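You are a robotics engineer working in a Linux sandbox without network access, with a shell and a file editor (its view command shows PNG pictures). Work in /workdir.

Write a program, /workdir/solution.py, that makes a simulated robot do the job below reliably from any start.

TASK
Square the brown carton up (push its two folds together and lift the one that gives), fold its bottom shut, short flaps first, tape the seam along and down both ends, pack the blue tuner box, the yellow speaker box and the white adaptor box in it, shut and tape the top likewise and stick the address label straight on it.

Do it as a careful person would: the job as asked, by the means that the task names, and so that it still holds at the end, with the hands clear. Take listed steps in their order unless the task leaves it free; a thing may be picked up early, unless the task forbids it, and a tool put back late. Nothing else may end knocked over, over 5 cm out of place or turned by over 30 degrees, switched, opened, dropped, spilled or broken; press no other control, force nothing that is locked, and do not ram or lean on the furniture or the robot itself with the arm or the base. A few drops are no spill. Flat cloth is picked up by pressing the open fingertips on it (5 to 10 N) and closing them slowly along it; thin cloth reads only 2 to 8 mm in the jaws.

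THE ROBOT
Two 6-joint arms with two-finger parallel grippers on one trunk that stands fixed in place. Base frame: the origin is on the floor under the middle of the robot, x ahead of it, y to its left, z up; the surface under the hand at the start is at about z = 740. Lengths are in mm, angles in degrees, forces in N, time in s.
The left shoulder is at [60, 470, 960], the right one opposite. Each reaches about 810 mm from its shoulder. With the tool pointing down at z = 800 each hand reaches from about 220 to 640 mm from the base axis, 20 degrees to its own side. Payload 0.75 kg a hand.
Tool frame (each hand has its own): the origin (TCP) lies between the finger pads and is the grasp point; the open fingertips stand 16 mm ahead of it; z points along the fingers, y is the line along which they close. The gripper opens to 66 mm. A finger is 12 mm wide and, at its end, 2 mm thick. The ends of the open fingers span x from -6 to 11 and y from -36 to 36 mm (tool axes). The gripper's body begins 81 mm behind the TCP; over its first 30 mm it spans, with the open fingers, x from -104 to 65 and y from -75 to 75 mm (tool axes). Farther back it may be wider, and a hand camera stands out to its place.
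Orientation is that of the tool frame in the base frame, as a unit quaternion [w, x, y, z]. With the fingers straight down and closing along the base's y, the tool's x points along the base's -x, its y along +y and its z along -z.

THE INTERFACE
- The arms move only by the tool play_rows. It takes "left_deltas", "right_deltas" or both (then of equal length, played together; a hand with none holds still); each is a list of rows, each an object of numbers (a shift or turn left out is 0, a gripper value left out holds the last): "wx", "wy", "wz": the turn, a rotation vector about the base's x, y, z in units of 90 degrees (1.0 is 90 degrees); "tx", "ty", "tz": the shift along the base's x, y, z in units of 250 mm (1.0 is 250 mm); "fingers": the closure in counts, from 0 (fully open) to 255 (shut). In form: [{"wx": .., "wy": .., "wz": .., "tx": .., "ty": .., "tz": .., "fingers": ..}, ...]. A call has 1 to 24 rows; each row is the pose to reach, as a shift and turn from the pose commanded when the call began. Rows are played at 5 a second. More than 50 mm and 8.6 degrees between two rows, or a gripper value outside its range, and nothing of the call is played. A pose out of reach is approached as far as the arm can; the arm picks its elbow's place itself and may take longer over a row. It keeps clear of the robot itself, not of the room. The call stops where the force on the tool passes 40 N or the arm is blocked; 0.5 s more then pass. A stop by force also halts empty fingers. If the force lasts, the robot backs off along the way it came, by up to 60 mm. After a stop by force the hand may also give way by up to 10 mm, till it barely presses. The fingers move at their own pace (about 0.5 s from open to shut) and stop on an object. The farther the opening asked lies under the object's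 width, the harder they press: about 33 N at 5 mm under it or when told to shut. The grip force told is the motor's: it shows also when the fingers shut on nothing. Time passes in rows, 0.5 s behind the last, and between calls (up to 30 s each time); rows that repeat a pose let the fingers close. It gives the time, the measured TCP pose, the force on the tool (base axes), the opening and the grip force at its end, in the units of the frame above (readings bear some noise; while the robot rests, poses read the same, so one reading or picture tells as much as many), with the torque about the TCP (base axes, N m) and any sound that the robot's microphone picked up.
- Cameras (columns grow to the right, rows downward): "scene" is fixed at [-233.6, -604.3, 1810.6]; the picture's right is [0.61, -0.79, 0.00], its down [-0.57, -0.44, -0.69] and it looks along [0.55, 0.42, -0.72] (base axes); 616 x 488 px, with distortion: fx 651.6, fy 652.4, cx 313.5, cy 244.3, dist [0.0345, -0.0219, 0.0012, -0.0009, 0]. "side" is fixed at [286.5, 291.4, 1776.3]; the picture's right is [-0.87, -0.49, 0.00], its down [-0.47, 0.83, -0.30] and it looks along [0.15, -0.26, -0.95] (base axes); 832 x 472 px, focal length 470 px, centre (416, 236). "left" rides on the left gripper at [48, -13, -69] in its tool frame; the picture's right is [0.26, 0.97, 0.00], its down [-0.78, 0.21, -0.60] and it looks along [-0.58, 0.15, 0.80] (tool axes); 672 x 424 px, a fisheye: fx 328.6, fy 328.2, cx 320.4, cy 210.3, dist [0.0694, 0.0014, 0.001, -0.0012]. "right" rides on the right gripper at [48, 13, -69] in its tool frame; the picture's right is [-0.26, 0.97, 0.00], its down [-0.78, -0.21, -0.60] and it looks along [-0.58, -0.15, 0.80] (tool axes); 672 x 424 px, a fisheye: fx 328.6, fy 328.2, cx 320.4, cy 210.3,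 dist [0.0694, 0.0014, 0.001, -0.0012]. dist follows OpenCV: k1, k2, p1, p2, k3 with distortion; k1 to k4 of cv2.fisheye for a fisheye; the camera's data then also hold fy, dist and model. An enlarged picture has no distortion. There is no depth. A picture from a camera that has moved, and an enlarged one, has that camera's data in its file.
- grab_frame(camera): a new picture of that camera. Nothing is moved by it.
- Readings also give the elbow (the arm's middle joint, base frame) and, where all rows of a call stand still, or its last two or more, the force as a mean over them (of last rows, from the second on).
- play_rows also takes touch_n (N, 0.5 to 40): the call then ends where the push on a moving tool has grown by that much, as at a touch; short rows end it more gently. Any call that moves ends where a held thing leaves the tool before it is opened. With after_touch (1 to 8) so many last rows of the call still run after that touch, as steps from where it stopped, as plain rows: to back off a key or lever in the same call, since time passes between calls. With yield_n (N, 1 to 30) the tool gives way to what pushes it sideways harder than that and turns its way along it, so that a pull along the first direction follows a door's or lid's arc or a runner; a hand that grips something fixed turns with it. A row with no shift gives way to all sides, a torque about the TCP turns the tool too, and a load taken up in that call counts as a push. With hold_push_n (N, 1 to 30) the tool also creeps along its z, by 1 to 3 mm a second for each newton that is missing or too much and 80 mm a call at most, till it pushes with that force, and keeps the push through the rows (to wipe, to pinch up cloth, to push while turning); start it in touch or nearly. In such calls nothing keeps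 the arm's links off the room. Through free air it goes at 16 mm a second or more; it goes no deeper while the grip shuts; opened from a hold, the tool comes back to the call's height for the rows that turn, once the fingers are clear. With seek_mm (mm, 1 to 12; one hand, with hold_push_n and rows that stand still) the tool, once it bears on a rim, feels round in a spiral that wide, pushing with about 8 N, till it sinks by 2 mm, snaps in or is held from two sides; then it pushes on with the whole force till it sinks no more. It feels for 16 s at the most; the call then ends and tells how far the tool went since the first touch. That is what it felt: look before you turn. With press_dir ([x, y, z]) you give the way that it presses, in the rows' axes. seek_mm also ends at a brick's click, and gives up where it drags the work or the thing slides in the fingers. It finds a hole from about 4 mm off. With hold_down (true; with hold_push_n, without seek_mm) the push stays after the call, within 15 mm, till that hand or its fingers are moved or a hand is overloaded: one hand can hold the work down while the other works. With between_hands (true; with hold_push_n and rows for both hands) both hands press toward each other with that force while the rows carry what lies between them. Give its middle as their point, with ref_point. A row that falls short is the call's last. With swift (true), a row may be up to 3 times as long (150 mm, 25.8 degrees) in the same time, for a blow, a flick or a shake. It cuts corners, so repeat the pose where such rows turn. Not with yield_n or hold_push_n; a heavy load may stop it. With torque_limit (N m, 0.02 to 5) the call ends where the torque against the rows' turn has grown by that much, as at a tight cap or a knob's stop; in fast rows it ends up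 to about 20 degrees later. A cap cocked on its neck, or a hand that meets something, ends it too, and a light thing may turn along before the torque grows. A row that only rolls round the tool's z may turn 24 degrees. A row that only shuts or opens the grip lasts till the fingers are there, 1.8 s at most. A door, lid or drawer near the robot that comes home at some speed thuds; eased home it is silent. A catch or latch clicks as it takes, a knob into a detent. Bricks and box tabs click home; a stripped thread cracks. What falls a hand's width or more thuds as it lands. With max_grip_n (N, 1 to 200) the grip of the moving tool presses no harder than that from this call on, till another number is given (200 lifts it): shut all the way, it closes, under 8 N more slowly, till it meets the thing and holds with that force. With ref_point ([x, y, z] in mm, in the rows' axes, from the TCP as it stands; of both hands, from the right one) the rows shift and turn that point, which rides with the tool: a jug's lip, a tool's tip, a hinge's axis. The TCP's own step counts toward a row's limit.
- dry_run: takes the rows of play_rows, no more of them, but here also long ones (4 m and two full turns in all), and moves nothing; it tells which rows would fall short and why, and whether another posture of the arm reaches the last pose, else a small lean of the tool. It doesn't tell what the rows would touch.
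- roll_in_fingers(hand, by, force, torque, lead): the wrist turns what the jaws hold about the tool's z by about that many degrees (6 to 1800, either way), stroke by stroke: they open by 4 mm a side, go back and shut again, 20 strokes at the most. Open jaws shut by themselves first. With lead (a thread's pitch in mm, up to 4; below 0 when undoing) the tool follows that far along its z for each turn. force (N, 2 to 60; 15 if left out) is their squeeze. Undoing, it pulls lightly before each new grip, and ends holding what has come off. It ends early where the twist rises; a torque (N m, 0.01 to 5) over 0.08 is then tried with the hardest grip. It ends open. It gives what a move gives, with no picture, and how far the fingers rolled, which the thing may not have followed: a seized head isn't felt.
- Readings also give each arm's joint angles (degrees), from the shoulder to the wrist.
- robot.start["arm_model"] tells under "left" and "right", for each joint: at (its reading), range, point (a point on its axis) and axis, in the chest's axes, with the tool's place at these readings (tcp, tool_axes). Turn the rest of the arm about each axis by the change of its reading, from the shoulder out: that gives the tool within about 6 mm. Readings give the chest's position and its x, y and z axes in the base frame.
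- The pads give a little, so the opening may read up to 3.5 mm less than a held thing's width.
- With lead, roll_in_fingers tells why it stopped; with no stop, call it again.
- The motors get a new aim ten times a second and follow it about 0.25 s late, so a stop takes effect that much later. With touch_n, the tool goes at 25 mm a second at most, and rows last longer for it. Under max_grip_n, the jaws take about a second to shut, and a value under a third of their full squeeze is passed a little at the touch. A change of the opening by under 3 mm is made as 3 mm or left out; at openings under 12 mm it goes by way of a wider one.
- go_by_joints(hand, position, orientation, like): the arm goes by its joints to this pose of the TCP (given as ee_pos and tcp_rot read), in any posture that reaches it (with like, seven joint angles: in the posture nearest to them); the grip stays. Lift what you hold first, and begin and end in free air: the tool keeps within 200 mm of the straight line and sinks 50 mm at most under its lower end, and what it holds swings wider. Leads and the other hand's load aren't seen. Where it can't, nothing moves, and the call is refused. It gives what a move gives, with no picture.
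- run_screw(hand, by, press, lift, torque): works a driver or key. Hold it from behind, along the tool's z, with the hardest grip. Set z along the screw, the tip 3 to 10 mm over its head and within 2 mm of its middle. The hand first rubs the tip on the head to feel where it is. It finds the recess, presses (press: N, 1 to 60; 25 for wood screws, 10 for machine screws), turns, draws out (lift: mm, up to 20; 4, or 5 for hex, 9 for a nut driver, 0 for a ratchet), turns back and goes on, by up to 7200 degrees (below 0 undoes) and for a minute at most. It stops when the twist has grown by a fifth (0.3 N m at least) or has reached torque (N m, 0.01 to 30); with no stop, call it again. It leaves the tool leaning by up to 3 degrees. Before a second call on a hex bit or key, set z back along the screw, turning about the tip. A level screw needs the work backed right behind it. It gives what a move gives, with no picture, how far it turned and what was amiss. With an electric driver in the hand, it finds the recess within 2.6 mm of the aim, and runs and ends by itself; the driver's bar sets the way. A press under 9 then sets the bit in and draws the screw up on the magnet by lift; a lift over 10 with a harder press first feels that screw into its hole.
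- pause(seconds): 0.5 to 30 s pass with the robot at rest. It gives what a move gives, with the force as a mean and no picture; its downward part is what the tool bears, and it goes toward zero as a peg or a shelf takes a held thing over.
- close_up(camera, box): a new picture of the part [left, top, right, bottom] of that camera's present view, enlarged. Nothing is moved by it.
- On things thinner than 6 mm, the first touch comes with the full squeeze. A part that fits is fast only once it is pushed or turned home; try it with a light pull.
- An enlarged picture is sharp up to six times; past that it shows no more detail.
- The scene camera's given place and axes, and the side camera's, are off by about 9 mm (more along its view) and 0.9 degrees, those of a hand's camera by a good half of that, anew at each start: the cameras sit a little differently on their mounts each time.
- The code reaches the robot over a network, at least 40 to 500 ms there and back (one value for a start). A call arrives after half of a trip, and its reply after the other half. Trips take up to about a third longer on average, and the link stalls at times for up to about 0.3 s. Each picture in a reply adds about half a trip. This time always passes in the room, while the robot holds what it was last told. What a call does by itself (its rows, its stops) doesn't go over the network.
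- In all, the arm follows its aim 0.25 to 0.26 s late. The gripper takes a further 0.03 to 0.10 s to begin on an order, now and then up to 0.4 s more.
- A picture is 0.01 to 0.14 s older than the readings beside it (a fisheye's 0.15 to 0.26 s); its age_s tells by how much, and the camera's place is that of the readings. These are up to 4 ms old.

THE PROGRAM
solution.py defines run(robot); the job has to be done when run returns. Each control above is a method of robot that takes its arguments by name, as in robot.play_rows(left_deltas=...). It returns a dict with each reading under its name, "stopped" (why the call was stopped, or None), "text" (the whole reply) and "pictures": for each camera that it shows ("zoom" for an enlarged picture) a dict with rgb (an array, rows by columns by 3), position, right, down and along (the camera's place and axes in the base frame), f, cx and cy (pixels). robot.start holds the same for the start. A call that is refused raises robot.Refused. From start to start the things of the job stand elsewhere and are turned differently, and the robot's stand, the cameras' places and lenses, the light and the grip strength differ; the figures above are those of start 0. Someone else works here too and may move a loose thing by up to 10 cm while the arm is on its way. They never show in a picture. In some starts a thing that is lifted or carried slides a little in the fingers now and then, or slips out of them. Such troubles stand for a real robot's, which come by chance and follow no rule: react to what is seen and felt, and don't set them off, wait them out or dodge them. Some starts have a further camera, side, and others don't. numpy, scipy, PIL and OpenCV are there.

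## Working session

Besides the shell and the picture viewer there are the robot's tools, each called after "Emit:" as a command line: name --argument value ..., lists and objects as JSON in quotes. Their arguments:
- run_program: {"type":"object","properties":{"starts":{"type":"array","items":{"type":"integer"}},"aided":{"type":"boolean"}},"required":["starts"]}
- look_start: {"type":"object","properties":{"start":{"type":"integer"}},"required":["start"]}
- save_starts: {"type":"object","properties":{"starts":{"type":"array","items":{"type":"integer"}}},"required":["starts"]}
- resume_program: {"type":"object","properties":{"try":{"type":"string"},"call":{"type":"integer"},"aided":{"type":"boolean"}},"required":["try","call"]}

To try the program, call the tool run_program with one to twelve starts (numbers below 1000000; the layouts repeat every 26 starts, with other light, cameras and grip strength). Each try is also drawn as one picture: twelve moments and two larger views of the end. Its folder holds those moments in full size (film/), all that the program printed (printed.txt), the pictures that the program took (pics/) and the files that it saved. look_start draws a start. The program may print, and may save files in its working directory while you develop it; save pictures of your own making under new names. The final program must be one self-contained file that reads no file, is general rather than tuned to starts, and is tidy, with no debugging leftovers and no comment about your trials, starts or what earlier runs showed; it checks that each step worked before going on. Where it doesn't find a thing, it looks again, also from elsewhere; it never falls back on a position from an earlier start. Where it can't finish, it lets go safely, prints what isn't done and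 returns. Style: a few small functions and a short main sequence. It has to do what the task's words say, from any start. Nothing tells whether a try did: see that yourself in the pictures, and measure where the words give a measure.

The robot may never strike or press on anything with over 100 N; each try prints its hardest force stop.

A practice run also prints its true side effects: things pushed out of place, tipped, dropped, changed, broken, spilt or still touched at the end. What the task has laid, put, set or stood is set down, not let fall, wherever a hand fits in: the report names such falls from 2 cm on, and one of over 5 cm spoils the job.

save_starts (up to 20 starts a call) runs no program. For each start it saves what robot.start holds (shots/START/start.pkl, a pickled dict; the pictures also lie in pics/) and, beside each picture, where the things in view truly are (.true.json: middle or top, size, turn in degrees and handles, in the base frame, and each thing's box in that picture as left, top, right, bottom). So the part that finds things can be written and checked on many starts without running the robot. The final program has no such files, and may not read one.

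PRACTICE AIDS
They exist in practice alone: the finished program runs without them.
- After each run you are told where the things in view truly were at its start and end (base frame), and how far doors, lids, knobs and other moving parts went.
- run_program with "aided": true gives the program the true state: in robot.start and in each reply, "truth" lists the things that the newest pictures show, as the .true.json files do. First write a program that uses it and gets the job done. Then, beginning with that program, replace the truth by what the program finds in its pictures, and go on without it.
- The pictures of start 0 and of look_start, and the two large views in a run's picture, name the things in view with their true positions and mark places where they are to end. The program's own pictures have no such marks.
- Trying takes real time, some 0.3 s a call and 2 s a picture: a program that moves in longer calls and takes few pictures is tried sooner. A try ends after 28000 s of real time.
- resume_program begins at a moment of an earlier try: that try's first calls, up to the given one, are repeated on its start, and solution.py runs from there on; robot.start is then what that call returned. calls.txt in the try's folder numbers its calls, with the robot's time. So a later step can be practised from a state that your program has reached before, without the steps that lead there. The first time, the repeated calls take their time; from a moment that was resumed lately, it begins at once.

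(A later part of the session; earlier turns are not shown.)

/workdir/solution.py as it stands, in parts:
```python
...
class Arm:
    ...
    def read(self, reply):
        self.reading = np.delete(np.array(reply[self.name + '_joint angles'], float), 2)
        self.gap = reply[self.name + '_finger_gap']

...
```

```bash
cd /workdir && cat p/f_carton.py p/g_flaps.py
```

```text
from e_bot import *


# ---------------------------------------------------------------- taking stock

BOXES = (('blue tuner box', BLUE, (120, 50, 40)), ('yellow speaker box', YELLOW, (110, 42, 36)), ('white adaptor box', WHITE, (140, 54, 48)))
HANDLE, ROLL = [block([-87.7, -17, 0], [131, 21, 33])], disc([38, 10.3, 2.5], 54.5, 48)
FEEDER_TOP = 823.0


def survey(bot):
    """Looks at the flat carton from many postures, which also shows how the arms and cameras truly stand."""
    carton = bot.carton = Thing('carton', [BROWN], carton_shape, level(450, -20, TABLE + 7) @ LYING, [2, 0, 0, 0, 0, 0])
    views = []
    for q in SURVEY:
        bot.move(*(arm.to(q) for arm in bot.arms), free=True)
        views += [bot.look(arm) for arm in bot.arms]
    if calibrate(bot.arms, views, carton) < 0.6:
        raise Trouble('the flat carton is not to be found')
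    bot.things[carton.name] = carton
    take_stock(bot, views)


def take_stock(bot, views):
    """Finds the other things, and the lane between the two boards in which the carton is worked on."""
    def find(arm, name, colours, shape, frame, enough=0.35, **more):
        thing = Thing(name, colours, shape, frame, **more)
        bot.find(thing, [arm], views, enough=enough)
        return thing
    x, y, _ = bot.carton.place()
    orders = find(bot.left, 'order board', [GREEN], [block(NONE, [220, 340, 1])], level(x + 40, y + 390, BOARD))
    bot.boxes = [find(bot.left, name, [colour], [block(NONE, size)], up(orders.frame, size[2] / 2),
                      balls=[(x, 0, 0, 36) for x in (-45, 0, 45)]) for name, colour, size in BOXES]
    bot.label = find(bot.right, 'label', [PAPER], [block(NONE, [114, 76, 0.5])], level(x + 100, y - 300, FEEDER_TOP), balls=[(30, 0, 0, 40)])
    reconcile(bot.arms, [(view, thing) for view in views for thing in bot.things.values() if view.shows(thing.solid()).sum() > 2], bot.carton)
    bot.things['feeder'] = Thing('feeder', [], [block([26, 0, -37.5], [118, 120, 75])], bot.label.frame)
    bot.gun = find(bot.right, 'tape gun', [RED, TAPE], HANDLE + ROLL, bot.label.frame @ shift(-80, -130, -46),
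                   balls=[(-130, -17, 0, 25), (38, 10, 0, 60), (120, -35, 0, 40)])
    tools = Thing('packing board', [], [block(NONE, [340, 260, 1])], bot.label.frame @ shift(-70, -55, BOARD - FEEDER_TOP))
    middle = np.array([[470, (orders.place()[1] + tools.place()[1]) / 2, BOARD]])
    left, right = (distance(middle, board.solid())[0] for board in (orders, tools))
    bot.lane = level(478, middle[0, 1] + (left - right) / 2, TABLE, np.mean([wrap(yaw_of(board.frame), 90) for board in (orders, tools)]))
    bot.lane_width = left + right


def in_lane(bot, wanted, leeway):
    """The y nearest to the wanted one that is within `leeway` of the lane's middle."""
    return np.clip(wanted, bot.lane[1, 3] - leeway, bot.lane[1, 3] + leeway)


def resting(bot, frame, height=0.0, angles=None):
    """This frame of the carton, raised or lowered till the carton's lowest corner is at this height over the table."""
    return up(frame, TABLE + height - put(frame, bot.carton.blocks(angles))[..., 2].min())


def see_carton(bot, frame=None, wall=None, upper=None, give=(1, 3, 3, 3, 3, 0), arms=None):
    """Looks whether the carton now stands so, and just where it is and how far its wall and upper flaps are turned."""
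    carton, former = bot.carton, copy.deepcopy(bot.carton)
    carton.angles[0] = carton.angles[0] if wall is None else wall
    carton.angles[1:5] = carton.angles[1:5] if upper is None else upper
    carton.frame = resting(bot, carton.frame if frame is None else frame)
    changed = not (frame is None and wall is None and upper is None)
    bot.find(carton, arms or bot.arms, give=give, former=former if changed else None)
    carton.frame = resting(bot, carton.frame)


@contextlib.contextmanager
def changing(bot, *outcome, holding_on=False, **more):
    """Around moves that should leave the carton so. If they go wrong the hands let go of it; then it is looked at."""
    angles = bot.carton.angles.copy()

    def see():
        bot.carton.angles = angles
        see_carton(bot, *outcome, **more)
    try:
        yield
    except Trouble:
        for arm in bot.arms:
            bot.withdraw(arm)
        see()
        raise
    if not holding_on:
        see()


# ---------------------------------------------------------------- squaring the carton up

FOLD = (LENGTH + WIDTH) / 2


def floor_of(carton):
    """The level frame on the table under a carton that lies on its front wall."""
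    return level(*carton.place()[:2], TABLE, yaw_of(carton.frame))


def drag_flat(bot, goal):
    """Slides the flat carton under the fingertips."""
    def tips(F, height):
        return [F @ hand([0, y, z + height], -45 * arm.side, 12) for arm, y, z in zip(bot.arms, (160, -150), (9, 14))]
    start = floor_of(bot.carton)
    with changing(bot, goal @ LYING, give=(0, 0, 0, 0, 0, 0)):
        for arm, *poses in zip(bot.arms, tips(start, 40), tips(start, 0), tips(goal, 0)):
            bot.travel(arm, *poses, gap=0)
        bot.move(*(arm.to(T, push=-9 * Z) for arm, T in zip(bot.arms, tips(start, 0))), mm=7)
        pull = 2 * unit(goal[:3, 3] - start[:3, 3]) - 9 * Z
        bot.move(*(arm.to(T, push=pull) for arm, T in zip(bot.arms, tips(goal, 0))), mm=10, deg=2, rest=1)
        bot.move(*(arm.to(T, push=NONE) for arm, T in zip(bot.arms, tips(goal, 40))), mm=10)


def left_fold(F, y=0.0, z=0.0):
    """The shut left fingers on the table, their inner edge at the height of the left fold's crease."""
    return F @ hand([-32, FOLD + 7.5 + y, 1 + z], -90, 21, 180)


def right_fold(F, y=0.0, z=0.0, lean=7.6):
    """The right fingers astride the right fold: the inner one on the back wall, the outer one's edge in the crease."""
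    return F @ hand([-32, -FOLD + y + 15 * cos(lean), 10 + z + 15 * sin(lean)], 90, lean, 90)


def press_folds(bot, F, force):
    """Pushes the folds together and lifts the right one. Tells whether the carton gave."""
    left, right = bot.arms
    inward = F[:3, 1]

    def squeeze(force, *place, **options):
        bot.move(left.to(left_fold(F), push=-force * inward - 7 * Z), right.to(right_fold(F, *place), push=force * inward), **options)
        return norm(put(left.at(), TIP * Z) - put(right.at(), [0, -15, TIP]))
    bot.travel(left, left_fold(F, 10, 40), left_fold(F), gap=0)
    bot.travel(right, right_fold(F, -10, 40), right_fold(F), right_fold(F, 140, 160, 45), gap=30)
    bot.move(left.to(left_fold(F, 9), push=-7 * Z), right.to(right_fold(F, -10), push=-9 * Z), mm=6, rest=1)
    bot.move(left.to(left_fold(F), push=-10 * inward - 7 * Z), right.to(right_fold(F), push=10 * inward - 10 * Z), mm=2)
    flat = squeeze(12, rest=2)
    squeeze(12, 0, 18, mm=4)
    squeeze(force, 0, 20, mm=0.4, rest=2)
    squeeze(force - 4, 0, 42, mm=5)
    squeeze(17, 6, 64, 22, mm=4, deg=2)
    if flat - squeeze(12, 19, 86, 28, mm=5, rest=2) > 11:
        return True
    squeeze(8, 0, 8, 20, mm=8)
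    bot.move(left.to(left_fold(F, 9), left_fold(F, 10, 40), push=NONE), right.to(right_fold(F, -10, 3), right_fold(F, -10, 40), push=NONE), mm=6)
    return False


def open_out(bot, F):
    """Works the creases loose: the right fold goes up and over till the carton is about square, and is let down again."""
    left, right = bot.arms

    def arc(walls, force, over=0):
        poses = [right_fold(F, WIDTH * (1 - cos(wall)), WIDTH * sin(wall) - 8 + over, np.interp(wall, (35, 70), (28, 45))) for wall in walls]
        bot.move(left.to(left_fold(F), push=-force * F[:3, 1] - 4 * Z), right.to(*poses, push=force * F[:3, 1]), mm=8, deg=3)
    arc((42, 52, 62, 72, 80), 4)
    arc((70, 60, 50), 1, 7)
    bot.move(left.to(left_fold(F)), right.to(right_fold(F, 20, 130, 28), right_fold(F, -10, 150, 28), push=NONE), mm=10)
    bot.move(left.to(left_fold(F, 8), left_fold(F, 8, 90), push=NONE), mm=12)


def pop(bot):
    """Slides the flat carton to where both folds can be got at, and presses them ever harder."""
    carton, place = bot.carton, bot.lane @ shift(y=min(0, bot.lane_width / 2 - FOLD - 24))
    for force in (25, 28, 31, 34, 34):
        if carton.angles[0] > 12:
            return
        for _ in range(3):
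            if not near(floor_of(carton), place, 12, 4):
                drag_flat(bot, place)
        F = floor_of(carton)
        check(near(F, place, 22, 8), 'the flat carton does not slide')
        with changing(bot, F @ LYING, wall=20, give=(10, 1, 1, 1, 1, 0)):
            if press_folds(bot, F, force):
                open_out(bot, F)
    check(carton.angles[0] > 12, 'the folds do not give')


def pinch_flaps(bot, arms):
    bot.grip(arms, 0)
    check(min(arm.gap for arm in arms) > 1, 'a flap is not in the fingers')


def stands(carton):
    return carton.frame[2, 2] > 0.5


def stand_up(bot):
    """Takes the half-open carton by its back bottom flap and stands it bottom up."""
    carton, arm = bot.carton, bot.left if bot.lane[1, 3] > 0 else bot.right
    if stands(carton):
        return
    wall = carton.angles[0] + 10
    goal = resting(bot, level(405, bot.lane[1, 3], 0))
    spot = [FLAP - 28, WIDTH * cos(wall) / 2, 0]

    def plan(skew):
        pinch = hand(spot, 180 + skew * arm.side, 90, -90 * arm.side)
        pick, grasp = carton.frame @ panel(BACK, carton.angles[0]) @ about(spot, ry(27)) @ pinch, panel(BACK, wall) @ pinch
        way = [resting(bot, blend(pick @ inv(grasp), goal, share), 25, [wall, 0, 0, 0, 0, 0]) @ grasp for share in np.linspace(0, 1, 6)]
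        return up(back(pick, 42), 30), back(pick, 40), pick, *way, goal @ grasp
    _, before, pick, *way, place = poses = easiest(map(plan, (30, 22, 38, 15, 26, 34, 8)), arm.ease, 15)
    with changing(bot, goal, wall=wall, give=(10, 3, 3, 3, 3, 0)):
        bot.travel(bot.other(arm), PARK)
        bot.travel(arm, *poses, gap=50)
        bot.move(arm.to(before), free=True)
        bot.move(arm.to(pick), mm=12)
        pinch_flaps(bot, [arm])
        bot.move(arm.to(*way), mm=15, deg=4)
        bot.move(arm.to(place), mm=6)
        bot.grip([arm], 40)
        bot.move(arm.to(back(place, 55)), mm=15)
    check(stands(carton), 'the carton does not stand')


def shear(bot, sides, along, furthest, last):
    """Each hand takes the long flap of its side, this far from the middle; they shear the carton to the furthest angle and set it down at the last."""
    start, first = bot.carton.frame, bot.carton.angles[0]

    def held(wall, x=390):
        return resting(bot, level(x, in_lane(bot, 0, bot.lane_width / 2 - 115 - WIDTH / 2 * abs(cos(wall))), 0))
    goal = held(last, 405)
    out = [(blend(start, held(wall), min(1, i / 3)), wall) for i, wall in enumerate(np.linspace(first, furthest, 7))]
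    home = [(held(wall), wall) for wall in np.linspace(furthest, last, 4)[1:-1]] + [(goal, last)]

    def plan(arm, side, lean):
        def grasp(frame, wall, height=0.0):
            return frame @ hand(put(panel(side, wall), [FLAP - 22 + height, 0, 0]) + arm.side * along * Y, -90 * arm.side, lean, 180)
        return [grasp(start, first, 50), grasp(start, first), *(grasp(*stage, 8) for stage in out + home), grasp(goal, last), grasp(goal, last, 50)]
    plans = [easiest((plan(arm, side, lean) for lean in (35, 42, 49, 56)), arm.ease, 8) for arm, side in zip(bot.arms, sides)]

    def move(begin, end, **options):
        bot.move(*(arm.to(*poses[begin:end]) for arm, poses in zip(bot.arms, plans)), **options)
    with changing(bot, goal, wall=last, give=(8, 3, 3, 3, 3, 0)):
        for arm, poses in zip(bot.arms, plans):
            bot.travel(arm, *poses, gap=40)
        move(1, 2, mm=12)
        pinch_flaps(bot, bot.arms)
        move(2, -5, mm=10, rest=2)
        move(-5, -2, mm=10)
        move(-2, -1, mm=4, rest=1)
        bot.grip(bot.arms, 40)
        move(-1, None, mm=15)


def square(bot):
    """Shears the carton so far past square that it springs back to square."""
    carton = bot.carton
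    if carton.angles[0] < 52:
        shear(bot, (FRONT, BACK), 22, 112, 60)
    if 52 <= carton.angles[0] < 82:
        shear(bot, (BACK, FRONT), 45, 140, 90)
    if carton.angles[0] > 94:
        shear(bot, (FRONT, BACK), 45, 46, 90)
    check(80 < carton.angles[0] < 96, 'the carton is not square')
from f_carton import *


# ---------------------------------------------------------------- moving the square carton

def carry(bot, goal, lift):
    """Takes the carton by its upright front flap and sets it down at the goal."""
    start, right = bot.carton.frame, bot.right
    grasp = hand(put(panel(FRONT), [FLAP - 27, 0, 0]), 90, 25, 180)
    way = [up(blend(start, goal, share), lift) @ grasp for share in np.linspace(0, 1, 4)]
    with changing(bot, goal):
        bot.travel(right, up(start @ grasp, 55), start @ grasp, *way, gap=46)
        bot.move(right.to(start @ grasp), mm=12)
        pinch_flaps(bot, [right])
        bot.move(right.to(*way), mm=12, deg=4)
        bot.move(right.to(goal @ grasp), mm=4, rest=1)
        bot.grip([right], 46)
        bot.move(right.to(up(right.goal(), 42)), mm=15)


def bring(bot, x, y, yaw, lift):
    goal = resting(bot, level(x, y, 0, yaw))
    for _ in range(3):
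        if not near(bot.carton.frame, goal, 18, 6):
            carry(bot, goal, lift)
    check(near(bot.carton.frame, goal, 30, 10), 'the carton does not come along')


def bring_to_tape(bot, lift):
    if bot.carton.angles[1 + FRONT] < 20:
        bring(bot, 400, in_lane(bot, -30, bot.lane_width / 2 - 150), 57, lift)


def turn_back(bot):
    """Turns the taped carton, between both hands, till its seam runs across the table again, and slides it along the seam."""
    start = bot.carton.frame
    turned, goal = (resting(bot, level(start[0, 3], y, 0)) for y in (start[1, 3], in_lane(bot, -30, 10)))

    def ends(frame, off=0.0):
        askew = np.clip(sin(yaw_of(frame)) / 0.73, 0, 1)
        return frame @ hand([0, 129 + off, 0], -90, 28), frame @ hand([0, -128 - off, 0], 90 - 42 * askew, 54 - 9 * askew, -40 * askew)
    way = [ends(blend(start, turned, share)) for share in (0.25, 0.5, 0.75, 1)] + [ends(goal)]
    with changing(bot, goal):
        for arm, gap, *poses in zip(bot.arms, (OPEN, 0), ends(start, 30), *way):
            bot.travel(arm, up(poses[0], 60), *poses, gap=gap)
        bot.move(*(arm.to(T) for arm, T in zip(bot.arms, ends(start, 20))), mm=20, free=True)
        bot.move(*(arm.to(T, push=-6 * arm.side * start[:3, 1]) for arm, T in zip(bot.arms, ends(start))), mm=6)
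        bot.move(*(arm.to(*poses, push=-6 * arm.side * Y) for arm, *poses in zip(bot.arms, *way[:-1])), mm=12, deg=4, rest=2)
        bot.move(*(arm.to(T) for arm, T in zip(bot.arms, way[-1])), mm=10, rest=1)
        bot.move(*(arm.to(T, up(T, 90), push=NONE) for arm, T in zip(bot.arms, ends(goal, 22))), mm=12)
    check(abs(yaw_of(bot.carton.frame)) < 20, 'the carton is not turned back')


def quarter_turn(bot, spot, lean, roll, x):
    """Pinches the carton's ends at `spot` and rolls it a quarter turn toward the robot: the left hand turns it, the right is its pivot."""
    start, (left, right) = bot.carton.frame, bot.arms
    seam, pivot = start[:3, 1], put(start, [spot[0], 0, spot[1]])

    def rolled(angle, height, there=1):
        turn = about(pivot, twist(np.r_[NONE, -angle * seam]))
        return resting(bot, shift(*there * ([x, bot.lane[1, 3] - 12] - pivot[:2])) @ turn @ start, height)

    def ends(frame, off=0.0):
        return (frame @ hand([spot[0], 124 + off + 6 * abs(sin(lean)), spot[1]], -90, 90 + lean, roll),
                hand(put(frame, [spot[0], -125 - off, spot[1]]), yaw_of(start) + 90, 78))
    goal = rolled(90, 0)
    way = [ends(frame) for frame in [rolled(0, 14, 0)] + [rolled(angle, 14) for angle in (0, 22, 45, 60, 75, 90)]]
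    with changing(bot, goal, give=(1, 1, 1, 1, 1, 3)):
        for arm, gap, *poses in zip(bot.arms, (OPEN, 0), ends(start, 18), *way):
            bot.travel(arm, up(poses[0], 70), *poses, gap=gap, bend=-arm.side)
        bot.move(*(arm.to(T) for arm, T in zip(bot.arms, ends(start, 16))), mm=15, free=True)
        bot.move(*(arm.to(T, push=-14 * arm.side * seam) for arm, T in zip(bot.arms, ends(start))), mm=3, rest=1)
        bot.move(*(arm.to(*poses) for arm, *poses in zip(bot.arms, *way)), mm=6, deg=4)
        bot.move(*(arm.to(T) for arm, T in zip(bot.arms, ends(goal))), mm=4, rest=1)
        bot.move(*(arm.to(T, push=NONE) for arm, T in zip(bot.arms, ends(goal, 15))), mm=5)
        bot.move(*(arm.to(up(T, 70)) for arm, T in zip(bot.arms, ends(goal, 18))), mm=20)


def lay_down(bot):
    if stands(bot.carton):
        quarter_turn(bot, (35, -5), 0, 0, 410)
    check(not stands(bot.carton), 'the carton does not lie on its side')


def set_upright(bot):
    carton = bot.carton
    if carton.frame[2, 2] > -0.5:
        quarter_turn(bot, (30, -26), 12, 180, 375)
    check(carton.frame[2, 2] < -0.5, 'the carton does not stand on its bottom')
    carton.frame, carton.angles = carton.frame @ ry(180), np.array([180 - carton.angles[0], 0, 0, 0, 0, 90])


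# ---------------------------------------------------------------- folding the flaps

POKE_GAPS = 0, 44, 0, 44


def poke(frame, side, angle, radius=65, off=2.0):
    """The fingers on the outside of an upper flap that stands at this angle. A short flap is pushed
    with the edge of one pad, as its friction keeps the open tube from folding flat again."""
    spot = put(panel(side, 90, angle), [radius, 0, -off])
    if side % 2:
        way = side - 2
        return frame @ hand(spot, 90 * way, np.interp(angle, (90, 125), (38, 25)), 90 * way) @ shift(y=way * POKE_GAPS[side] / 2)
    return frame @ hand(spot, 40 if side == FRONT else 230, 40, 180)


def pokes(frame, side, angles):
    return [poke(frame, side, angle, np.interp(angle, (45, 90), (68, 60))) for angle in angles]


def reach_flap(bot, arm, side):
    frame = bot.carton.frame
    bot.travel(arm, poke(frame, side, 0, 125, 28), *pokes(frame, side, (0, 45, 100)), gap=POKE_GAPS[side])
    bot.move(arm.to(poke(frame, side, 0, 68, 22)), free=True)


def fold_pair(bot, sides, furthest):
    """Folds two facing flaps in at once, so that the pushes cancel, and lets them spring back."""
    frame = bot.carton.frame
    for arm, side in zip(bot.arms, sides):
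        reach_flap(bot, arm, side)
    bot.move(*(arm.to(*pokes(frame, side, np.minimum((0, 20, 45, 70, 100, 125), most))) for arm, side, most in zip(bot.arms, sides, furthest)), mm=9)
    bot.move(*(arm.to(*pokes(frame, side, np.minimum((100, 70, 45), most)), poke(frame, side, 25, 120))
               for arm, side, most in zip(bot.arms, sides, furthest)), mm=14)


def crease(bot, arms):
    """Pinches each arm's short flap flat against its wall; after that it stays down by itself."""
    def astride(arm, depth):
        return bot.carton.frame @ hand(put(panel(2 - arm.side), [-depth, 0, 0]) + 6 * X, 0, 12)
    for arm in arms:
        bot.travel(arm, astride(arm, -105), astride(arm, 30), gap=OPEN)
    bot.move(*(arm.to(astride(arm, -45)) for arm in arms), free=True)
    bot.move(*(arm.to(astride(arm, 30)) for arm in arms), mm=10)
    for gap in (27, 10, OPEN):
        bot.grip(arms, gap)
    bot.move(*(arm.to(astride(arm, -105)) for arm in arms), mm=15)


def fold_short_flaps(bot, arms):
    """Folds both short flaps in, and creases those of these arms."""
    carton, give = bot.carton, (1, 3, 8, 3, 8, 0)
    furthest, folded, creased = np.transpose([(125, 62, 97) if arm in arms else (98, 50, 50) for arm in bot.arms])
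    if min(carton.angles[SHORT]) < 30:
        with changing(bot, upper=(0, folded[0], 0, folded[1]), give=give):
            fold_pair(bot, (LEFT, RIGHT), furthest)
    check(min(carton.angles[SHORT]) > 30, 'the short flaps are not folded')
    with changing(bot, upper=(0, creased[0], 0, creased[1]), give=give):
        crease(bot, arms)
    check(carton.angles[1 + RIGHT] > 78, 'the short flaps do not stay down')


def fold_bottom_short_flaps(bot):
    fold_short_flaps(bot, bot.arms)


def fold_top_short_flaps(bot):
    """The boxes lie under the left flap, so only the right one can be creased."""
    fold_short_flaps(bot, [bot.right])


def holding(frame, height, along=72):
    """The open left fingers, one on each long flap."""
    return frame @ hand([0, along, TOP + height], -90, 43)


def hold_shut(bot):
    frame, left = bot.carton.frame, bot.left
    bot.travel(left, holding(frame, 100), holding(frame, 0), gap=OPEN)
    bot.move(left.to(holding(frame, 0)), mm=8)
    bot.move(left.to(left.q, push=-12 * Z), rest=2)
    check(left.at()[2, 3] - left.goal()[2, 3] < 18, 'the long flaps do not go down')
    bot.carton.angles[1:5] = 88


def see_shut(bot):
    """The right hand looks at the carton that the left one holds."""
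    bot.carton.angles[LONG] = 0
    see_carton(bot, upper=88, give=(1, 1, 1, 1, 1, 0), arms=[bot.right])
    check(min(bot.carton.angles[LONG]) > 75, 'the long flaps are not shut')


def fold_bottom_long_flaps(bot):
    bring_to_tape(bot, 12)
    with changing(bot, upper=(48, 95, 48, 95), give=(1, 10, 1, 10, 1, 0)):
        fold_pair(bot, (BACK, FRONT), (100, 100))
    check(min(bot.carton.angles[LONG]) > 30, 'the long flaps are not folded')


def fold_top_long_flaps(bot):
    """The left hand keeps its short flap down till the right one has folded the front flap over it. It ends holding both long flaps."""
    bring_to_tape(bot, 4)
    frame, (left, right) = bot.carton.frame, bot.arms

    def press(angle, radius):
        return frame @ hand(put(panel(LEFT, 90, angle), [radius, 0, -2]) + 30 * X, 180, 10, 180)
    with changing(bot, upper=(48, 85, 48, 92), give=(1, 15, 3, 15, 3, 0), holding_on=True):
        bot.travel(left, up(press(30, 65), 70), press(30, 65), press(99, 58), gap=0)
        reach_flap(bot, right, FRONT)
        bot.move(left.to(press(30, 65)), mm=20, free=True)
        bot.move(left.to(press(55, 62), press(80, 60), press(99, 58)), mm=8)
        bot.move(left.to(left.q, push=-18 * Z), rest=2)
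        bot.move(right.to(*pokes(frame, FRONT, (0, 20, 45, 70, 90))), mm=8)
        bot.move(right.to(right.q, push=-18 * Z), rest=2)
        bot.move(left.to(press(88, 58), up(press(88, 58), 90), push=NONE), mm=15)
        bot.carton.angles[1:5] = 88, 90, 0, 90
        reach_flap(bot, left, BACK)
        bot.move(left.to(*pokes(frame, BACK, (0, 20, 45, 70, 100))), mm=8)
        bot.move(left.to(*pokes(frame, BACK, (70, 45)), poke(frame, BACK, 25, 120)), mm=12)
        bot.carton.angles[1 + BACK] = 48
        hold_shut(bot)
        bot.move(right.to(poke(frame, FRONT, 70), poke(frame, FRONT, 45, 110), push=NONE), mm=12)
        see_shut(bot)
```

```bash
cd /workdir && cat p/h_tape.py p/i_pack.py; cat t/build.py t/hook.py
```

```text
from g_flaps import *


# ---------------------------------------------------------------- taping

ROLLER = shift(139, -52, 2.5)
GUN_GRIP = hand([-45, -17, -21], 0, 0, 180)
HEAD_DOWN = pose(NONE, np.column_stack([-Z, -Y, -X]))
HEAD = np.array(ROLL + disc(ROLLER[:3, 3], 12.5, 48, 4) + [block([105, -36, 2.5], [70, 20, 47])])
PIVOT = 12 * Z
GUN_MASS = 0.37
SKEWS = 0, -5, 5, -9, 9


def take_gun(bot):
    """Takes the gun from above by its handle, near the roll. It then hangs head down between the fingertips."""
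    right, gun = bot.right, bot.gun
    bot.find(gun, [right], offsets=CLOSE, enough=0.35)
    if bot.gun_place is None or not near(gun.frame, bot.gun_place, 45, 25):
        bot.gun_place = gun.frame
    pick = easiest((gun.frame @ GUN_GRIP @ rz(skew) for skew in SKEWS), lambda T: right.ease([up(T, 300), T]), 2)
    bot.travel(right, up(pick, 90), pick, gap=52)
    bot.confirm(gun, right, 52, offsets=CLOSE, enough=0.35)
    bot.move(right.to(up(pick, 45)), mm=20, free=True)
    bot.move(right.to(pick), mm=10, rest=1)
    bot.grip([right], 0, max_grip_n=200)
    check(20 < right.gap < 36, 'the gun is not in the fingers')
    right.take(gun, drooped(0), GUN_MASS)
    bot.move(right.to(up(pick, 30)), mm=8)
    bot.move(right.to(up(pick, 300)), mm=14)
    bot.move(right.to(poised(75)), deg=5, free=True)
    bot.bend_over(right, deg=4)


def level_gun(bot, backdrop):
    """Held lightly, the gun keeps near the plumb line; the hand is tipped round it till the gun sits about square in it."""
    right, tipped = bot.right, 5
    upright = pose(-50 * bot.carton.frame[:3, 0]) @ rolling(bot, -140, 55, 90)
    bot.travel(right, upright @ about(PIVOT, ry(-tipped)), bend=-1, deg=4)
    for force in (12, 12, 12, 12, 11, 10, 9, 8, 8):
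        bot.move(right.to(upright @ about(PIVOT, ry(-tipped))), deg=2, rest=4, max_grip_n=force)
        droop = droop_of(right.grasp) if see_gun_in_hand(bot, backdrop) else 5
        if -12 < droop < -2:
            break
        tipped = np.clip(tipped + min(droop + 8, 20), -30, 45)
    bot.grip([right], 0, max_grip_n=200)
    check(-17 < droop < -1, 'the gun does not settle in the fingers')


def drooped(droop, slide=6.0):
    """The gun's frame in the tool, pivoted and slid by this much between the fingertips."""
    return about(PIVOT, ry(-droop)) @ shift(slide) @ inv(GUN_GRIP)


def droop_of(grasp):
    return bearing(grasp[0, 0], grasp[2, 0])


def slide_of(grasp):
    return GUN_GRIP[0, 3] - put(inv(grasp), PIVOT)[0]


def note_grasp(arm, grasp):
    arm.grasp, arm.tip = grasp, put(grasp, ROLLER[:3, 3])


def see_gun_in_hand(bot, backdrop, slid=28):
    """The gun slides and pivots between the fingertips. The camera of the hand on the flaps sees it edge-on,
    as what has the tape's colour and is not in the backdrop. Tells whether it was seen."""
    left, right = bot.arms
    check(right.holds, 'the gun has slipped out')
    view = bot.look(left)
    view.clear, tool = left.past_fingers, inv(view.frame) @ right.at()
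    like = view.like(TAPE, GLOSSY_TAPE) * np.clip(norm(view.rgb - backdrop.rgb, axis=2) / 25, 0, 1)
    grasps = [drooped(droop, slide_of(right.grasp)) for droop in range(-32, 53, 4)]
    slides = np.mgrid[-slid:slid + 1:4.0, 0:1, -12:13:4].reshape(3, -1).T
    scores = np.array([standing_out([view], [like], [put(tool @ grasp, HEAD)], [slides @ (tool @ grasp)[:3, :3].T], 4) for grasp in grasps])
    droop, slide = np.unravel_index(scores.argmax(), scores.shape)

    def refined(x):
        return grasps[droop] @ pose(slides[slide] + [x[0], 0, x[1]]) @ ry(x[2])
    x, found = fit([view], [like], lambda x: [put(tool @ refined(x), HEAD)], (0.1 + slid / 6, 5, 3), (8, 5, 3), spacing=3)
    if found > 0.4:
        note_grasp(right, refined(x))
    return found > 0.4


def feel_gun_in_hand(bot):
    """While the roller bears on the carton, the hand's height tells how far the gun has slid."""
    right = bot.right
    gun = right.at() @ right.grasp
    note_grasp(right, inv(right.at()) @ up(gun, bot.carton.place()[2] + TOP + 13 - (gun @ ROLLER)[2, 3]))


def rolling(bot, along, height, slope, wrung=0.0):
    """The hand's pose that puts the roller here over the seam, the handle at this slope, and wrings it against the grip."""
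    return bot.carton.frame @ shift(0, along, TOP + height) @ rx(slope - 90) @ HEAD_DOWN @ inv(bot.right.grasp @ ROLLER) @ rz(wrung)


def roll(bot, *stations, push=None, **options):
    force = None if push is None else push[0] * bot.carton.frame[:3, 1] + push[1] * Z
    bot.move(bot.right.to(*(rolling(bot, *station) for station in stations), push=force), **options)


def unwring(bot, *station):
    """Each wringing leaves the gun a little farther out of the fingers."""
    roll(bot, station, push=(0, 0), mm=6, deg=4)
    note_grasp(bot.right, bot.right.grasp @ shift(6.5))


def tape_end(bot, way, slope, first, last):
    """Rolls along an end wall, pressing this way, till the tape is heard to run: harder and to either side if need be."""
    frame, along = bot.carton.frame, -136 * way
    bot.heard = []
    for aside, harder in ((-4, 0), (-4, 4), (-15, 4), (8, 4)):
        bot.carton.frame = frame @ shift(aside)
        roll(bot, (along - 8 * way, first, slope), push=(0, 0), mm=6, deg=4)
        roll(bot, (along, first, slope, 3 * way), push=(3.5 * way, 0), mm=3, deg=2)
        roll(bot, (along, first, slope, (14 + harder) * way), push=(5.5 * way, 0), deg=2.5, rest=1)
        roll(bot, (along, last, slope, (18 + harder) * way), push=(6 * way, 0), mm=5, rest=1)
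        bot.carton.frame = frame
        if bot.heard.count('rip') > 1:
            return
        unwring(bot, along - 6 * way, last, slope)
    raise Trouble('the tape does not stick to the end wall')


def tape_first_end(bot, backdrop):
    bot.travel(bot.right, *(rolling(bot, *s) for s in ((-175, 40, 90), (-155, -42, 94), (0, 16, 90), (137, 4, 40), (135, -44, 40, -14))), bend=-1, deg=4)
    check(see_gun_in_hand(bot, backdrop), 'the gun is not to be seen in the hand')
    roll(bot, (-165, -26, 94), (-152, -42, 94), mm=10, deg=4, free=True)
    tape_end(bot, 1, 94, -42, -7)
    unwring(bot, -139, -7, 92)
    roll(bot, (-142, 10, 90), (-140, 40, 90), mm=7, rest=2)
    see_gun_in_hand(bot, backdrop, slid=0)


def pinning(frame, height):
    """The shut left fingers on the back flap, out of the gun's way."""
    return frame @ hand([64, 20, TOP + height], 204, 55)


def tape_top(bot):
    """Along the seam; halfway the tape holds the flaps, and the left hand moves aside to hold the carton.
    A roller that has caught on the first edge twists the gun, which pries the fingers open."""
    frame, (left, right) = bot.carton.frame, bot.arms
    straight = right.gap
    bot.heard = []
    for start in (-109, -100, -90):
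        roll(bot, (start, 36, 90), push=(0, 0), mm=7)
        roll(bot, (start, 12, 90), push=(0, -9), mm=4, rest=1)
        feel_gun_in_hand(bot)
        roll(bot, (start, 14, 90), (start + 38, 14, 90), push=(1.5, -9), mm=5)
        if right.gap < straight + 1.5:
            break
        roll(bot, (-135, 18, 90), (-140, 40, 90), push=(0, 0), mm=6)
    roll(bot, (-10, 14, 90), mm=10)
    check(bot.heard.count('rip') > 1, 'the tape does not stick to the seam')
    bot.move(left.to(holding(frame, 15), holding(frame, 45, 110), push=NONE), mm=12)
    bot.travel(left, pinning(frame, 40), pinning(frame, 0), gap=0)
    bot.move(left.to(pinning(frame, 0), push=-14 * Z), mm=8)
    roll(bot, (90, 14, 90), mm=8)
    feel_gun_in_hand(bot)
    roll(bot, (115, 14, 86), mm=8)


def tape_last_end(bot):
    """Over the edge, down the end wall, and the blade tipped into the tape."""
    roll(bot, (126, 18, 82), (142, 14, 76), push=(0, 0), mm=4)
    roll(bot, (143, 6, 55), (142, -10, 40), mm=6, deg=4, rest=1)
    tape_end(bot, -1, 38, -11, -41)
    roll(bot, (134, -40, 48, -14), (136, -40, 58, -12), mm=6, deg=2)
    roll(bot, (142, -36, 52), push=(0, 0), deg=3)
    roll(bot, (158, -32, 50), (156, 50, 60), (60, 125, 85), mm=10, deg=4)
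    check('snap' in bot.heard, 'the tape is not cut')


def lay_gun(bot):
    """Back on its place: head first, and then the handle down in an arc about the head."""
    right, gun = bot.right, bot.gun
    gun.frame = bot.gun_place
    held_at = GUN_GRIP[:3, 3] - slide_of(right.grasp) * X
    right.tip = TIP * Z
    bot.travel(right, poised(75), mm=25, deg=5, max_grip_n=200)
    right.grasp = drooped(45, slide_of(right.grasp))
    spots = [put(about([153, -17, -29], ry(angle)), held_at) - TIP * Z for angle in (48, 40, 30, 20, 10, 0)]
    arc = easiest(([gun.frame @ hand(spot, skew, 0, 180) for spot in spots] for skew in SKEWS), lambda arc: right.ease([up(arc[0], 120), *arc]), 2)
    bot.travel(right, up(arc[0], 120), *arc, mm=25)
    bot.move(right.to(up(arc[0], 30)), mm=15, free=True)
    with contextlib.suppress(Trouble):
        bot.move(right.to(*arc), mm=8)
    bot.grip([right], 52)
    right.take(None)
    bot.move(right.to(up(right.goal(), 100)), mm=20)


def run_tape(bot):
    """One strip from end wall to end wall. If that goes wrong, the left hand stays on the flaps for the next try."""
    left, right = bot.arms
    if not near(left.goal(), holding(bot.carton.frame, 0), 40, 20):
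        hold_shut(bot)
    see_shut(bot)
    try:
        take_gun(bot)
        backdrop = bot.look(left)
        level_gun(bot, backdrop)
        tape_first_end(bot, backdrop)
        tape_top(bot)
        tape_last_end(bot)
        bot.move(left.to(pinning(bot.carton.frame, 40), push=NONE), mm=10)
        bot.travel(left, PARK, gap=OPEN)
    except Trouble:
        bot.withdraw(right)
        raise
    finally:
        if right.holds:
            attempt(lay_gun, bot)


def tape(bot):
    bot.carton.angles[LONG] = 48
    with changing(bot, upper=88):
        attempt(run_tape, bot)
    check(min(bot.carton.angles[1:5]) > 75, 'the tape does not hold the flaps shut')
from h_tape import *


# ---------------------------------------------------------------- packing

FLOOR = -HALF + 1.5 * CARD
BERTHS = (55, 3, 12), (61, 43, 13), (-8, -2, 0)
BOX_GRIP = 24


def take_box(bot, box, grasp, over):
    """Beyond easy reach the hand leans outward. Its lower finger then comes down early and feels its way to the box's side."""
    left, top = bot.left, box.blocks()[0].max(0) * Z

    def plan(skew, turn):
        frame = box.frame @ rz(turn)
        outward = np.sign(frame[:3, 1] @ (box.place() - left.shoulder))
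        pick = frame @ about(top, rx(outward * skew)) @ grasp
        inward = pose(-outward * skew * frame[:3, 1])
        return back(pick, 70), inward @ back(pick, 40), inward @ back(pick, 16), back(pick, 16), pick, inward @ inward @ up(pick, 3), inward @ inward @ up(pick, 65)
    turns = sorted((0, 180), key=lambda turn: apart(box.frame @ rz(turn) @ grasp, over)[1])
    above, before, *approach, pick, off, lifted = easiest((plan(*each) for each in itertools.product((0, 6, 12), turns)), left.ease, 9)
    bot.travel(left, above, pick, gap=OPEN)
    bot.confirm(box, left, offsets=CLOSE, enough=0.45)
    bot.move(left.to(before), free=True)
    bot.move(left.to(*approach, pick), mm=7)
    bot.grip([left], 0, max_grip_n=BOX_GRIP)
    bot.grip([left], 0)
    check(30 < left.gap < 60, 'the %s is not in the fingers' % box.name)
    left.take(box, inv(grasp), 0.15)
    bot.move(left.to(off, lifted), mm=8)


def release_box(bot, *way_out):
    left = bot.left
    bot.grip([left], min(left.gap + 10, OPEN))
    left.take(None)
    bot.move(left.to(*way_out), mm=14, max_grip_n=200)


def pack_box(bot, box, berth):
    """Lays a box crosswise in the carton. A berth is its place along the seam, its height over the floor and its tilt."""
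    left, frame, (along, height, tilt) = bot.left, bot.carton.frame, berth
    _, width, thickness = np.ptp(box.blocks()[0], axis=0)
    grasp = hand([28, 0, thickness / 2 - 18], 0, 25)
    over = frame @ shift(0, 25, FLOOR + 195) @ grasp
    mouth = frame @ shift(0, along - tilt / 2, FLOOR + 125) @ rx(tilt) @ grasp
    rest = frame @ shift(0, along, FLOOR + height + (thickness + width * sin(tilt)) / 2) @ rx(tilt) @ grasp
    bot.find(box, [left], offsets=CLOSE, enough=0.45)
    try:
        take_box(bot, box, grasp, over)
        bot.travel(left, over, mouth, rest, mm=25)
        bot.confirm(bot.carton, bot.right, give=(1, 1, 1, 1, 1, 0))
        bot.move(left.to(mouth), mm=12, free=True)
        bot.move(left.to(rest), mm=8)
        del bot.things[box.name]
        release_box(bot, mouth, over)
    except Trouble:
        bot.withdraw(left)
        if left.holds:
            bot.travel(left, up(left.taken_at, 65), left.taken_at, mm=25)
            bot.move(left.to(left.taken_at), mm=8)
            release_box(bot, back(left.taken_at, 70))
        elif np.all(np.abs(put(inv(frame), box.place())[:2]) < [WIDTH / 2, LENGTH / 2]):
            bot.things.pop(box.name, None)
        raise


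def pack(bot):
    see_carton(bot)
    bring(bot, 395, max(-15, in_lane(bot, -10, 60)), 0, 8)
    for box, berth in zip(bot.boxes, BERTHS):
        if box.name in bot.things:
            pack_box(bot, box, berth)
    see_carton(bot)


# ---------------------------------------------------------------- labelling

def by_edge(frame, x, z, pitch):
    """The right fingers, one above the other, at the label's near end."""
    return frame @ shift(x, 0, z) @ ry(pitch) @ hand(NONE, -23, 90, 90)


def peel_label(bot):
    right, label = bot.right, bot.label
    bot.find(label, [right], offsets=CLOSE)
    bot.things['feeder'].frame = label.frame
    above, before, pick, *away = (by_edge(label.frame, *station) for station in (
        (-90, 40, 35), (-70, 0, 38), (-41, 0, 38), (-46, 20, 36), (-51, 55, 32), (-90, 110, 26)))
    bot.travel(right, above, before, pick, gap=27)
    bot.move(right.to(before), mm=12, free=True)
    bot.move(right.to(pick), mm=6)
    bot.grip([right], 0)
    bot.move(right.to(*away), mm=8)


def press_label(bot, spot):
    """The right hand lowers the label's far end on the carton; the left one holds that down, and then dabs the rest on."""
    left, right = bot.arms

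    def dab(x, z):
        return spot @ hand([x, 0, z], 180, 43)
    bot.travel(left, dab(110, 110), dab(40, 0), dab(-40, 0), gap=40)
    bot.travel(right, by_edge(spot, -15, 130, 25), by_edge(spot, -33, 10, 40))
    bot.move(right.to(by_edge(spot, -15, 70, 25)), mm=15, free=True)
    bot.move(right.to(by_edge(spot, -23, 45, 27), by_edge(spot, -30, 25, 32), by_edge(spot, -33, 10, 40)), mm=5)
    bot.move(left.to(dab(35, 25)), free=True)
    bot.move(left.to(dab(35, 0), push=-8 * Z), mm=5, rest=1)
    bot.grip([right], 12)
    bot.move(right.to(by_edge(spot, -62, 12, 40), by_edge(spot, -90, 25, 40)), mm=5)
    bot.move(right.to(by_edge(spot, -130, 110, 40)), free=True)
    for last, x in ((35, 0), (0, -38)):
        bot.move(left.to(dab(last, 14), dab(x, 14), push=NONE), mm=10)
        bot.move(left.to(dab(x, 0), push=-8 * Z), mm=5, rest=1)
    bot.move(left.to(dab(-38, 30), dab(20, 100), push=NONE), mm=12)


def stick_label(bot):
    stuck = copy.copy(bot.label)
    with changing(bot):
        peel_label(bot)
        press_label(bot, bot.carton.frame @ level(-45, 0, TOP, 90))
    spot = stuck.frame = bot.carton.frame @ level(-45, 0, TOP, 90)
    bot.find(stuck, bot.arms)
    check(near(stuck.frame, spot, 50, 8), 'the label is not straight on the carton')


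# ---------------------------------------------------------------- the job

STEPS = (survey, pop, stand_up, square, fold_bottom_short_flaps, fold_bottom_long_flaps, tape, turn_back, lay_down, set_upright,
         pack, fold_top_short_flaps, fold_top_long_flaps, tape, stick_label)


def run(robot):
    bot = Bot(robot)
    for done, step in enumerate(STEPS):
        try:
            attempt(step, bot, tries=4)
        except Trouble as trouble:
            for arm in bot.arms:
                bot.withdraw(arm)
            print('Stopped: %s. Not done: %s.' % (trouble, ', '.join(each.__name__.replace('_', ' ') for each in STEPS[done:])))
            return
    print('The carton is packed, taped and labelled.')
#!/usr/bin/env python3
"""build.py [dev] [NAME=VALUE ...] -> /workdir/solution.py (with dev: plus t/hook.py and these settings)"""
import sys, glob, re
text=''
for f in sorted(glob.glob('/workdir/p/[a-z]_*.py')):
    text+=re.sub(r'^from [a-z]_\w+ import \*\n','',open(f).read(),flags=re.M)
args=sys.argv[1:]
if args and args[0]=='dev':
    text+='\n\n'+open('/workdir/t/hook.py').read()+'\n'+'\n'.join(args[1:])+'\n'
open('/workdir/solution.py','w').write(text)
print(len(text.splitlines()),'lines')
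# ================================================================ development hook
import glob, os, pickle, traceback, time
np.set_printoptions(precision=1, suppress=True, linewidth=250)
COUNT, LAST, TRIES, PEEK, SAVE = 99, 99, 4, True, True
G = globals()


def say(*a):
    with open('log.txt', 'a') as f:
        print(*a, file=f)


print0 = print
def print(*a, **k):
    if not k:
        say('RETRY', *a)
    print0(*a, **k)


def ints(v):
    return '[' + ' '.join('%d' % round(x) for x in v) + ']'


def where():
    names = [f.name for f in traceback.extract_stack() if f.filename == where.__code__.co_filename and f.lineno < where.__code__.co_firstlineno - 20]
    return '/'.join([n for n in names if n not in ('move', 'call', 'run', '<genexpr>', '<listcomp>', 'attempt', 'find', 'look_at', 'changing', '__exit__')][-2:])


class Spy:
    def __init__(self, robot):
        self.robot, self.Refused, self.start, self.calls, self.truth, self.time = robot, robot.Refused, robot.start, 0, {}, 0

    def __getattr__(self, name):
        def f(**kw):
            self.calls += 1
            r = getattr(self.robot, name)(**kw)
            self.time = r.get('time', self.time)
            if r.get('pictures'):
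                self.truth.update({t['name']: t for t in r.get('truth', [])})
            else:
                self.truth, self.reply = {}, r
            return r
        return f


call0 = Bot.call
def call(bot, control, arms, **kw):
    n, goals, note = len(bot.heard), [(a.goal(), a.push) for a in arms], ''
    try:
        call0(bot, control, arms, **kw)
    except Trouble as e:
        note = 'STOP ' + str(e)[:190]
        raise
    finally:
        for a, (T, push) in zip(arms, goals):
            e = between(T, a.at())
            say('  #%d t%.0f %s %s%s tip%s e%s%s gap%.1f q%s%s %s %s' % (bot.robot.calls, bot.robot.time, where(), a.name[0], '' if control == 'play_rows' else ' ' + control,
                ints(put(a.at(), TIP * Z)), ints(e[:3]), ints(e[3:]), a.gap, ints(a.reading + a.offset), ' P' + ints(push) if np.any(push) else '', ','.join(h for h in bot.heard[n:] if h), note))
Bot.call = call


def carton_truth(bot):
    t, c = bot.robot.truth, bot.carton
    P = np.array([v['centre'] for n, v in t.items() if n.startswith('brown carton') and 'centre' in v and ('wall' in n or n == 'brown carton')] +
                 [v['pivot'] for n, v in t.items() if 'flap' in n])
    s = ' wall %s' % ([round(v['now'] if 'back' not in n else 180 - v['now']) for n, v in t.items() if 'wall' in n][:1])
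    for e in ('bottom', 'top'):
        s += ' ' + e[0] + ':' + ' '.join('%.0f' % t[k]['now'] if k in t else '-' for n in ('front', 'left', 'back', 'right') for k in ['brown carton %s %s flap' % (n, e)])
    if len(P) < 4:
        return s
    M = put(c.frame, [panel(i, c.angles[0])[:3, 3] * [1, 1, z] for i in range(4) for z in (1, 0, -1)])
    near = M[norm(P[:, None] - M, axis=2).argmin(1)]
    R = Rotation.align_vectors(P - P.mean(0), near - near.mean(0))[0]
    d = R.apply(c.place() - near.mean(0)) + P.mean(0) - c.place()
    return 'true-est %s rot %s res %.0f' % (ints(d), np.degrees(R.as_rotvec()), np.abs(R.apply(near - near.mean(0)) + P.mean(0) - P).max()) + s


def thing_truth(bot, thing):
    if thing.name == 'carton':
        return carton_truth(bot)
    for n, v in bot.robot.truth.items():
        if thing.name in n and 'feeder' not in n and 'centre' in v:
            return 'true-est %s yaw %.1f tilt %s' % (ints(v['centre'] - thing.place()), wrap(v['yaw'] + 90 * (thing.name == 'label') - yaw_of(thing.frame), 180), v['tilt'])
    return ''


def slim(view):
    return dict(arm=view.arm.name, lens=view.lens, frame=view.frame, rgb=view.rgb.round().astype(np.uint8), clear=view.clear > 0.5, cast=view.arm.cast, reading=view.reading)


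class Keeper(pickle.Pickler):
    def persistent_id(self, o):
        if isinstance(o, Spy):
            return 'robot'
        if callable(o) and G.get(getattr(o, '__name__', '')) is o and getattr(o, '__module__', '') == Spy.__module__:
            return o.__name__


def keep(name, what):
    with open(name, 'wb') as f:
        Keeper(f).dump(what)


def fetch(name, robot=None):
    u = type('U', (pickle.Unpickler,), {'persistent_load': lambda s, n: robot if n == 'robot' else G[n]})
    return u(open(name, 'rb')).load()


locate0 = locate
def locate(thing, views, span, turns, cell, *a, **k):
    r = locate0(thing, views, span, turns, cell, *a, **k)
    SHARES.append('%.2f' % r[2])
    LOCATED[:] = views
    return r
SHARES, LOCATED = [], []

find0 = Bot.find
def find(bot, thing, arms, *a, **k):
    before, t = copy.deepcopy(thing), time.process_time()
    SHARES.clear()
    try:
        return find0(bot, thing, arms, *a, **k)
    finally:
        e = between(before.frame, thing.frame)
        say('FIND #%d %s %s at %s yaw %.1f moved %s%s %s found %s cpu %.1f | %s' % (bot.robot.calls, where(), thing.name, ints(thing.place()), yaw_of(thing.frame), ints(e[:3]), ints(e[3:]),
            ints(thing.angles), ' '.join(SHARES), time.process_time() - t, thing_truth(bot, thing)))
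        if SAVE and len(LOCATED) < 5:
            keep('find_%03d.pkl' % bot.robot.calls, dict(before=before, after=thing, views=[slim(v) for v in LOCATED], options=k, truth=bot.robot.truth, where=where()))
Bot.find = find


def gun_truth(bot):
    g = bot.robot.truth.get('red tape gun')
    if not g:
        return None
    I = inv(bot.right.at())
    c, k = put(I, g['centre']), put(I, g['handles'][0])
    turn = lambda x: rz(x[1]) @ ry(-x[0]) @ rx(180)
    x = least_squares(lambda x: put(turn(x), unit([93.5, 17, 0])) - unit(c - k), [0, 0]).x
    T = pose(c) @ turn(x)
    say('GUN #%d %s tcp in gun %s droop %.1f twist %.1f roller %s (est %s)' % (bot.robot.calls, where(), inv(T)[:3, 3], *x, (T @ ROLLER)[:3, 3], (bot.right.grasp @ ROLLER)[:3, 3]))
    return T


see_gun0 = see_gun_in_hand
def see_gun_in_hand(bot, *a, **k):
    before = bot.right.grasp
    ok = see_gun0(bot, *a, **k)
    side, view = bot.look(bot.left), bot.look(bot.right)
    T = gun_truth(bot)
    if SAVE:
        keep('gun_%03d.pkl' % bot.robot.calls, dict(backdrop=slim(a[0]), view=slim(view), side=slim(side), tool=bot.right.at(), carton=bot.carton.frame, grasp=bot.right.grasp, truth=bot.robot.truth.get('red tape gun'), before=before, true=T, mount=bot.right.mount, gap=bot.right.gap, where=where()))
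    if T is not None:
        say('    roller in carton', put(inv(bot.carton.frame) @ bot.right.at() @ T @ ROLLER, NONE) - TOP * Z, ok, '%.2f' % FOUND[0], 'est droop %.1f tcp' % droop_of(bot.right.grasp), inv(bot.right.grasp)[:3, 3])
    return ok


fit0, FOUND = fit, [0]
def fit(*a, **k):
    r = fit0(*a, **k)
    FOUND[0] = r[1]
    return r


feel0 = feel_gun_in_hand
def feel_gun_in_hand(bot):
    before = bot.right.tip
    feel0(bot)
    say('FELT', bot.right.tip - before)


def peek(bot, p=None, mm=280):
    for cam in ('scene',):
        c = bot.cams[cam]
        v = np.array([c['right'], c['down'], c['along']]) @ ((bot.carton.place() if p is None else p) - c['position'])
        u, r = v[:2] / v[2] * c['f'] + [c['cx'], c['cy']], mm * c['f'] / v[2]
        h, w = c['shape'][:2]
        box = np.clip([u[0] - r, u[1] - .75 * r, u[0] + r, u[1] + .75 * r], 0, [w, h, w, h]).round().astype(int).tolist()
        try:
            rgb = bot.robot.close_up(camera=cam, box=box)['pictures']['zoom']['rgb']
            cv2.imwrite('peek_%03d.jpg' % bot.robot.calls, rgb[..., ::-1])
        except bot.robot.Refused:
            pass
    say('PEEK #%d %s %s' % (bot.robot.calls, where(), carton_truth(bot)))


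def resumed(robot):
    s = robot.start
    if s['time'] < 1:
        return Bot(robot), 0
    mine = np.r_[s['time'] / 5, s['left_joint angles'], s['right_joint angles']]
    known = [(np.abs(mine - np.array(l.split()[2:], float)).sum(), -os.path.getmtime(f), os.path.dirname(f), l.split()[0]) for f in glob.glob('/workdir/runs/*/steps.txt') for l in open(f)]
    off, _, folder, i = min(known)
    bot, robot.calls = fetch('%s/step_%s.pkl' % (folder, i), robot)
    bot.__dict__.setdefault('gun_place', None)
    for t in [*bot.things.values(), *bot.boxes]:
        t.__dict__.setdefault('usual_place', t.frame[:2, 3])
    say('RESUMED', folder, i, 'off %.2f' % off)
    return bot, int(i)


def run(robot):
    robot = Spy(robot)
    bot, first = resumed(robot)
    if not first:
        bot.cams = {n: dict({k: np.array(v) for k, v in p.items() if k != 'rgb'}, shape=p['rgb'].shape) for n, p in robot.start['pictures'].items()}
    for i, step in list(enumerate(STEPS))[first:min(LAST + 1, first + COUNT)]:
        say('== %d %s from call %d t %.0f' % (i, step.__name__, robot.calls, robot.time))
        try:
            attempt(step, bot, tries=TRIES)
        except Exception as e:
            say('FAILED', i, step.__name__, repr(e)[:200], '/'.join('%s:%d' % (f.name, f.lineno) for f in traceback.extract_tb(e.__traceback__)[1:]))
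            print('failed in', step.__name__, repr(e)[:100])
            if hasattr(bot, 'carton'):
                peek(bot)
            return
        if PEEK:
            peek(bot)
        r = robot.pause(seconds=0.5)
        keep('step_%d.pkl' % (i + 1), (bot, robot.calls))
        with open('steps.txt', 'a') as f:
            print(i + 1, robot.calls, r['time'] / 5, *r['left_joint angles'], *r['right_joint angles'], file=f)
    say('DONE t %.0f' % robot.time)
```

```bash
cd /workdir && python3 t/build.py dev TRIES=3 && python3 -c "import ast;ast.parse(open('solution.py').read())" && ls runs | tail -8 && cat t/gl.sh t/log.sh
```

```text
1943 lines
069_start31
070_start30
071_start26
071_start28
071_start31
071_start36
071_start43
071_start45
#!/bin/bash
# gl.sh RUN: gun looks
for d in /workdir/runs/$1*; do echo $(basename $d); grep -A1 -E "^GUN|^FELT|^RETRY" $d/log.txt | grep -E "^GUN|roller in|^FELT|^RETRY" | sed -e 's/GUN #//' -e 's/run_tape\///' -e 's/tcp in gun//' -e 's/ twist [-0-9.]*//' -e 's/roller \[[^]]*\] (est [^)]*)//' -e 's/  */ /g' -e 's/tape_first_end/1st/;s/level_gun/lev/' | awk '/roller in/{sub(/ roller in carton/,""); print $0; next} /^[0-9]/{printf "%s", $0; next} {print substr($0,1,60)}' | cut -c1-125; done
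#!/bin/bash
# log.sh RUN [pattern] [width] [from step]: the key lines of each start's log
for d in /workdir/runs/$1*; do echo "=== $(basename $d)"; sed -n "/^== ${4:-0} /,\$p;" $d/log.txt | grep -E "${2:-FIND|FAILED|STOP|DONE|RETRY}" | grep -v take_stock | sed -e 's/ cpu [0-9.]*//' -e 's/see_carton carton at/C/' -e 's/ rot \[[^]]*\] res [0-9]*//' -e 's/^FIND //' -e 's/ t:.*//' -e 's/; the commanded.*//' -e 's/ q\[[^]]*\]//' -e 's/fold_//g' -e 's/true-est/te/' -e 's/moved/mv/' -e 's/found/f/' -e 's/^  //' | cut -c1-${3:-170}; done
```

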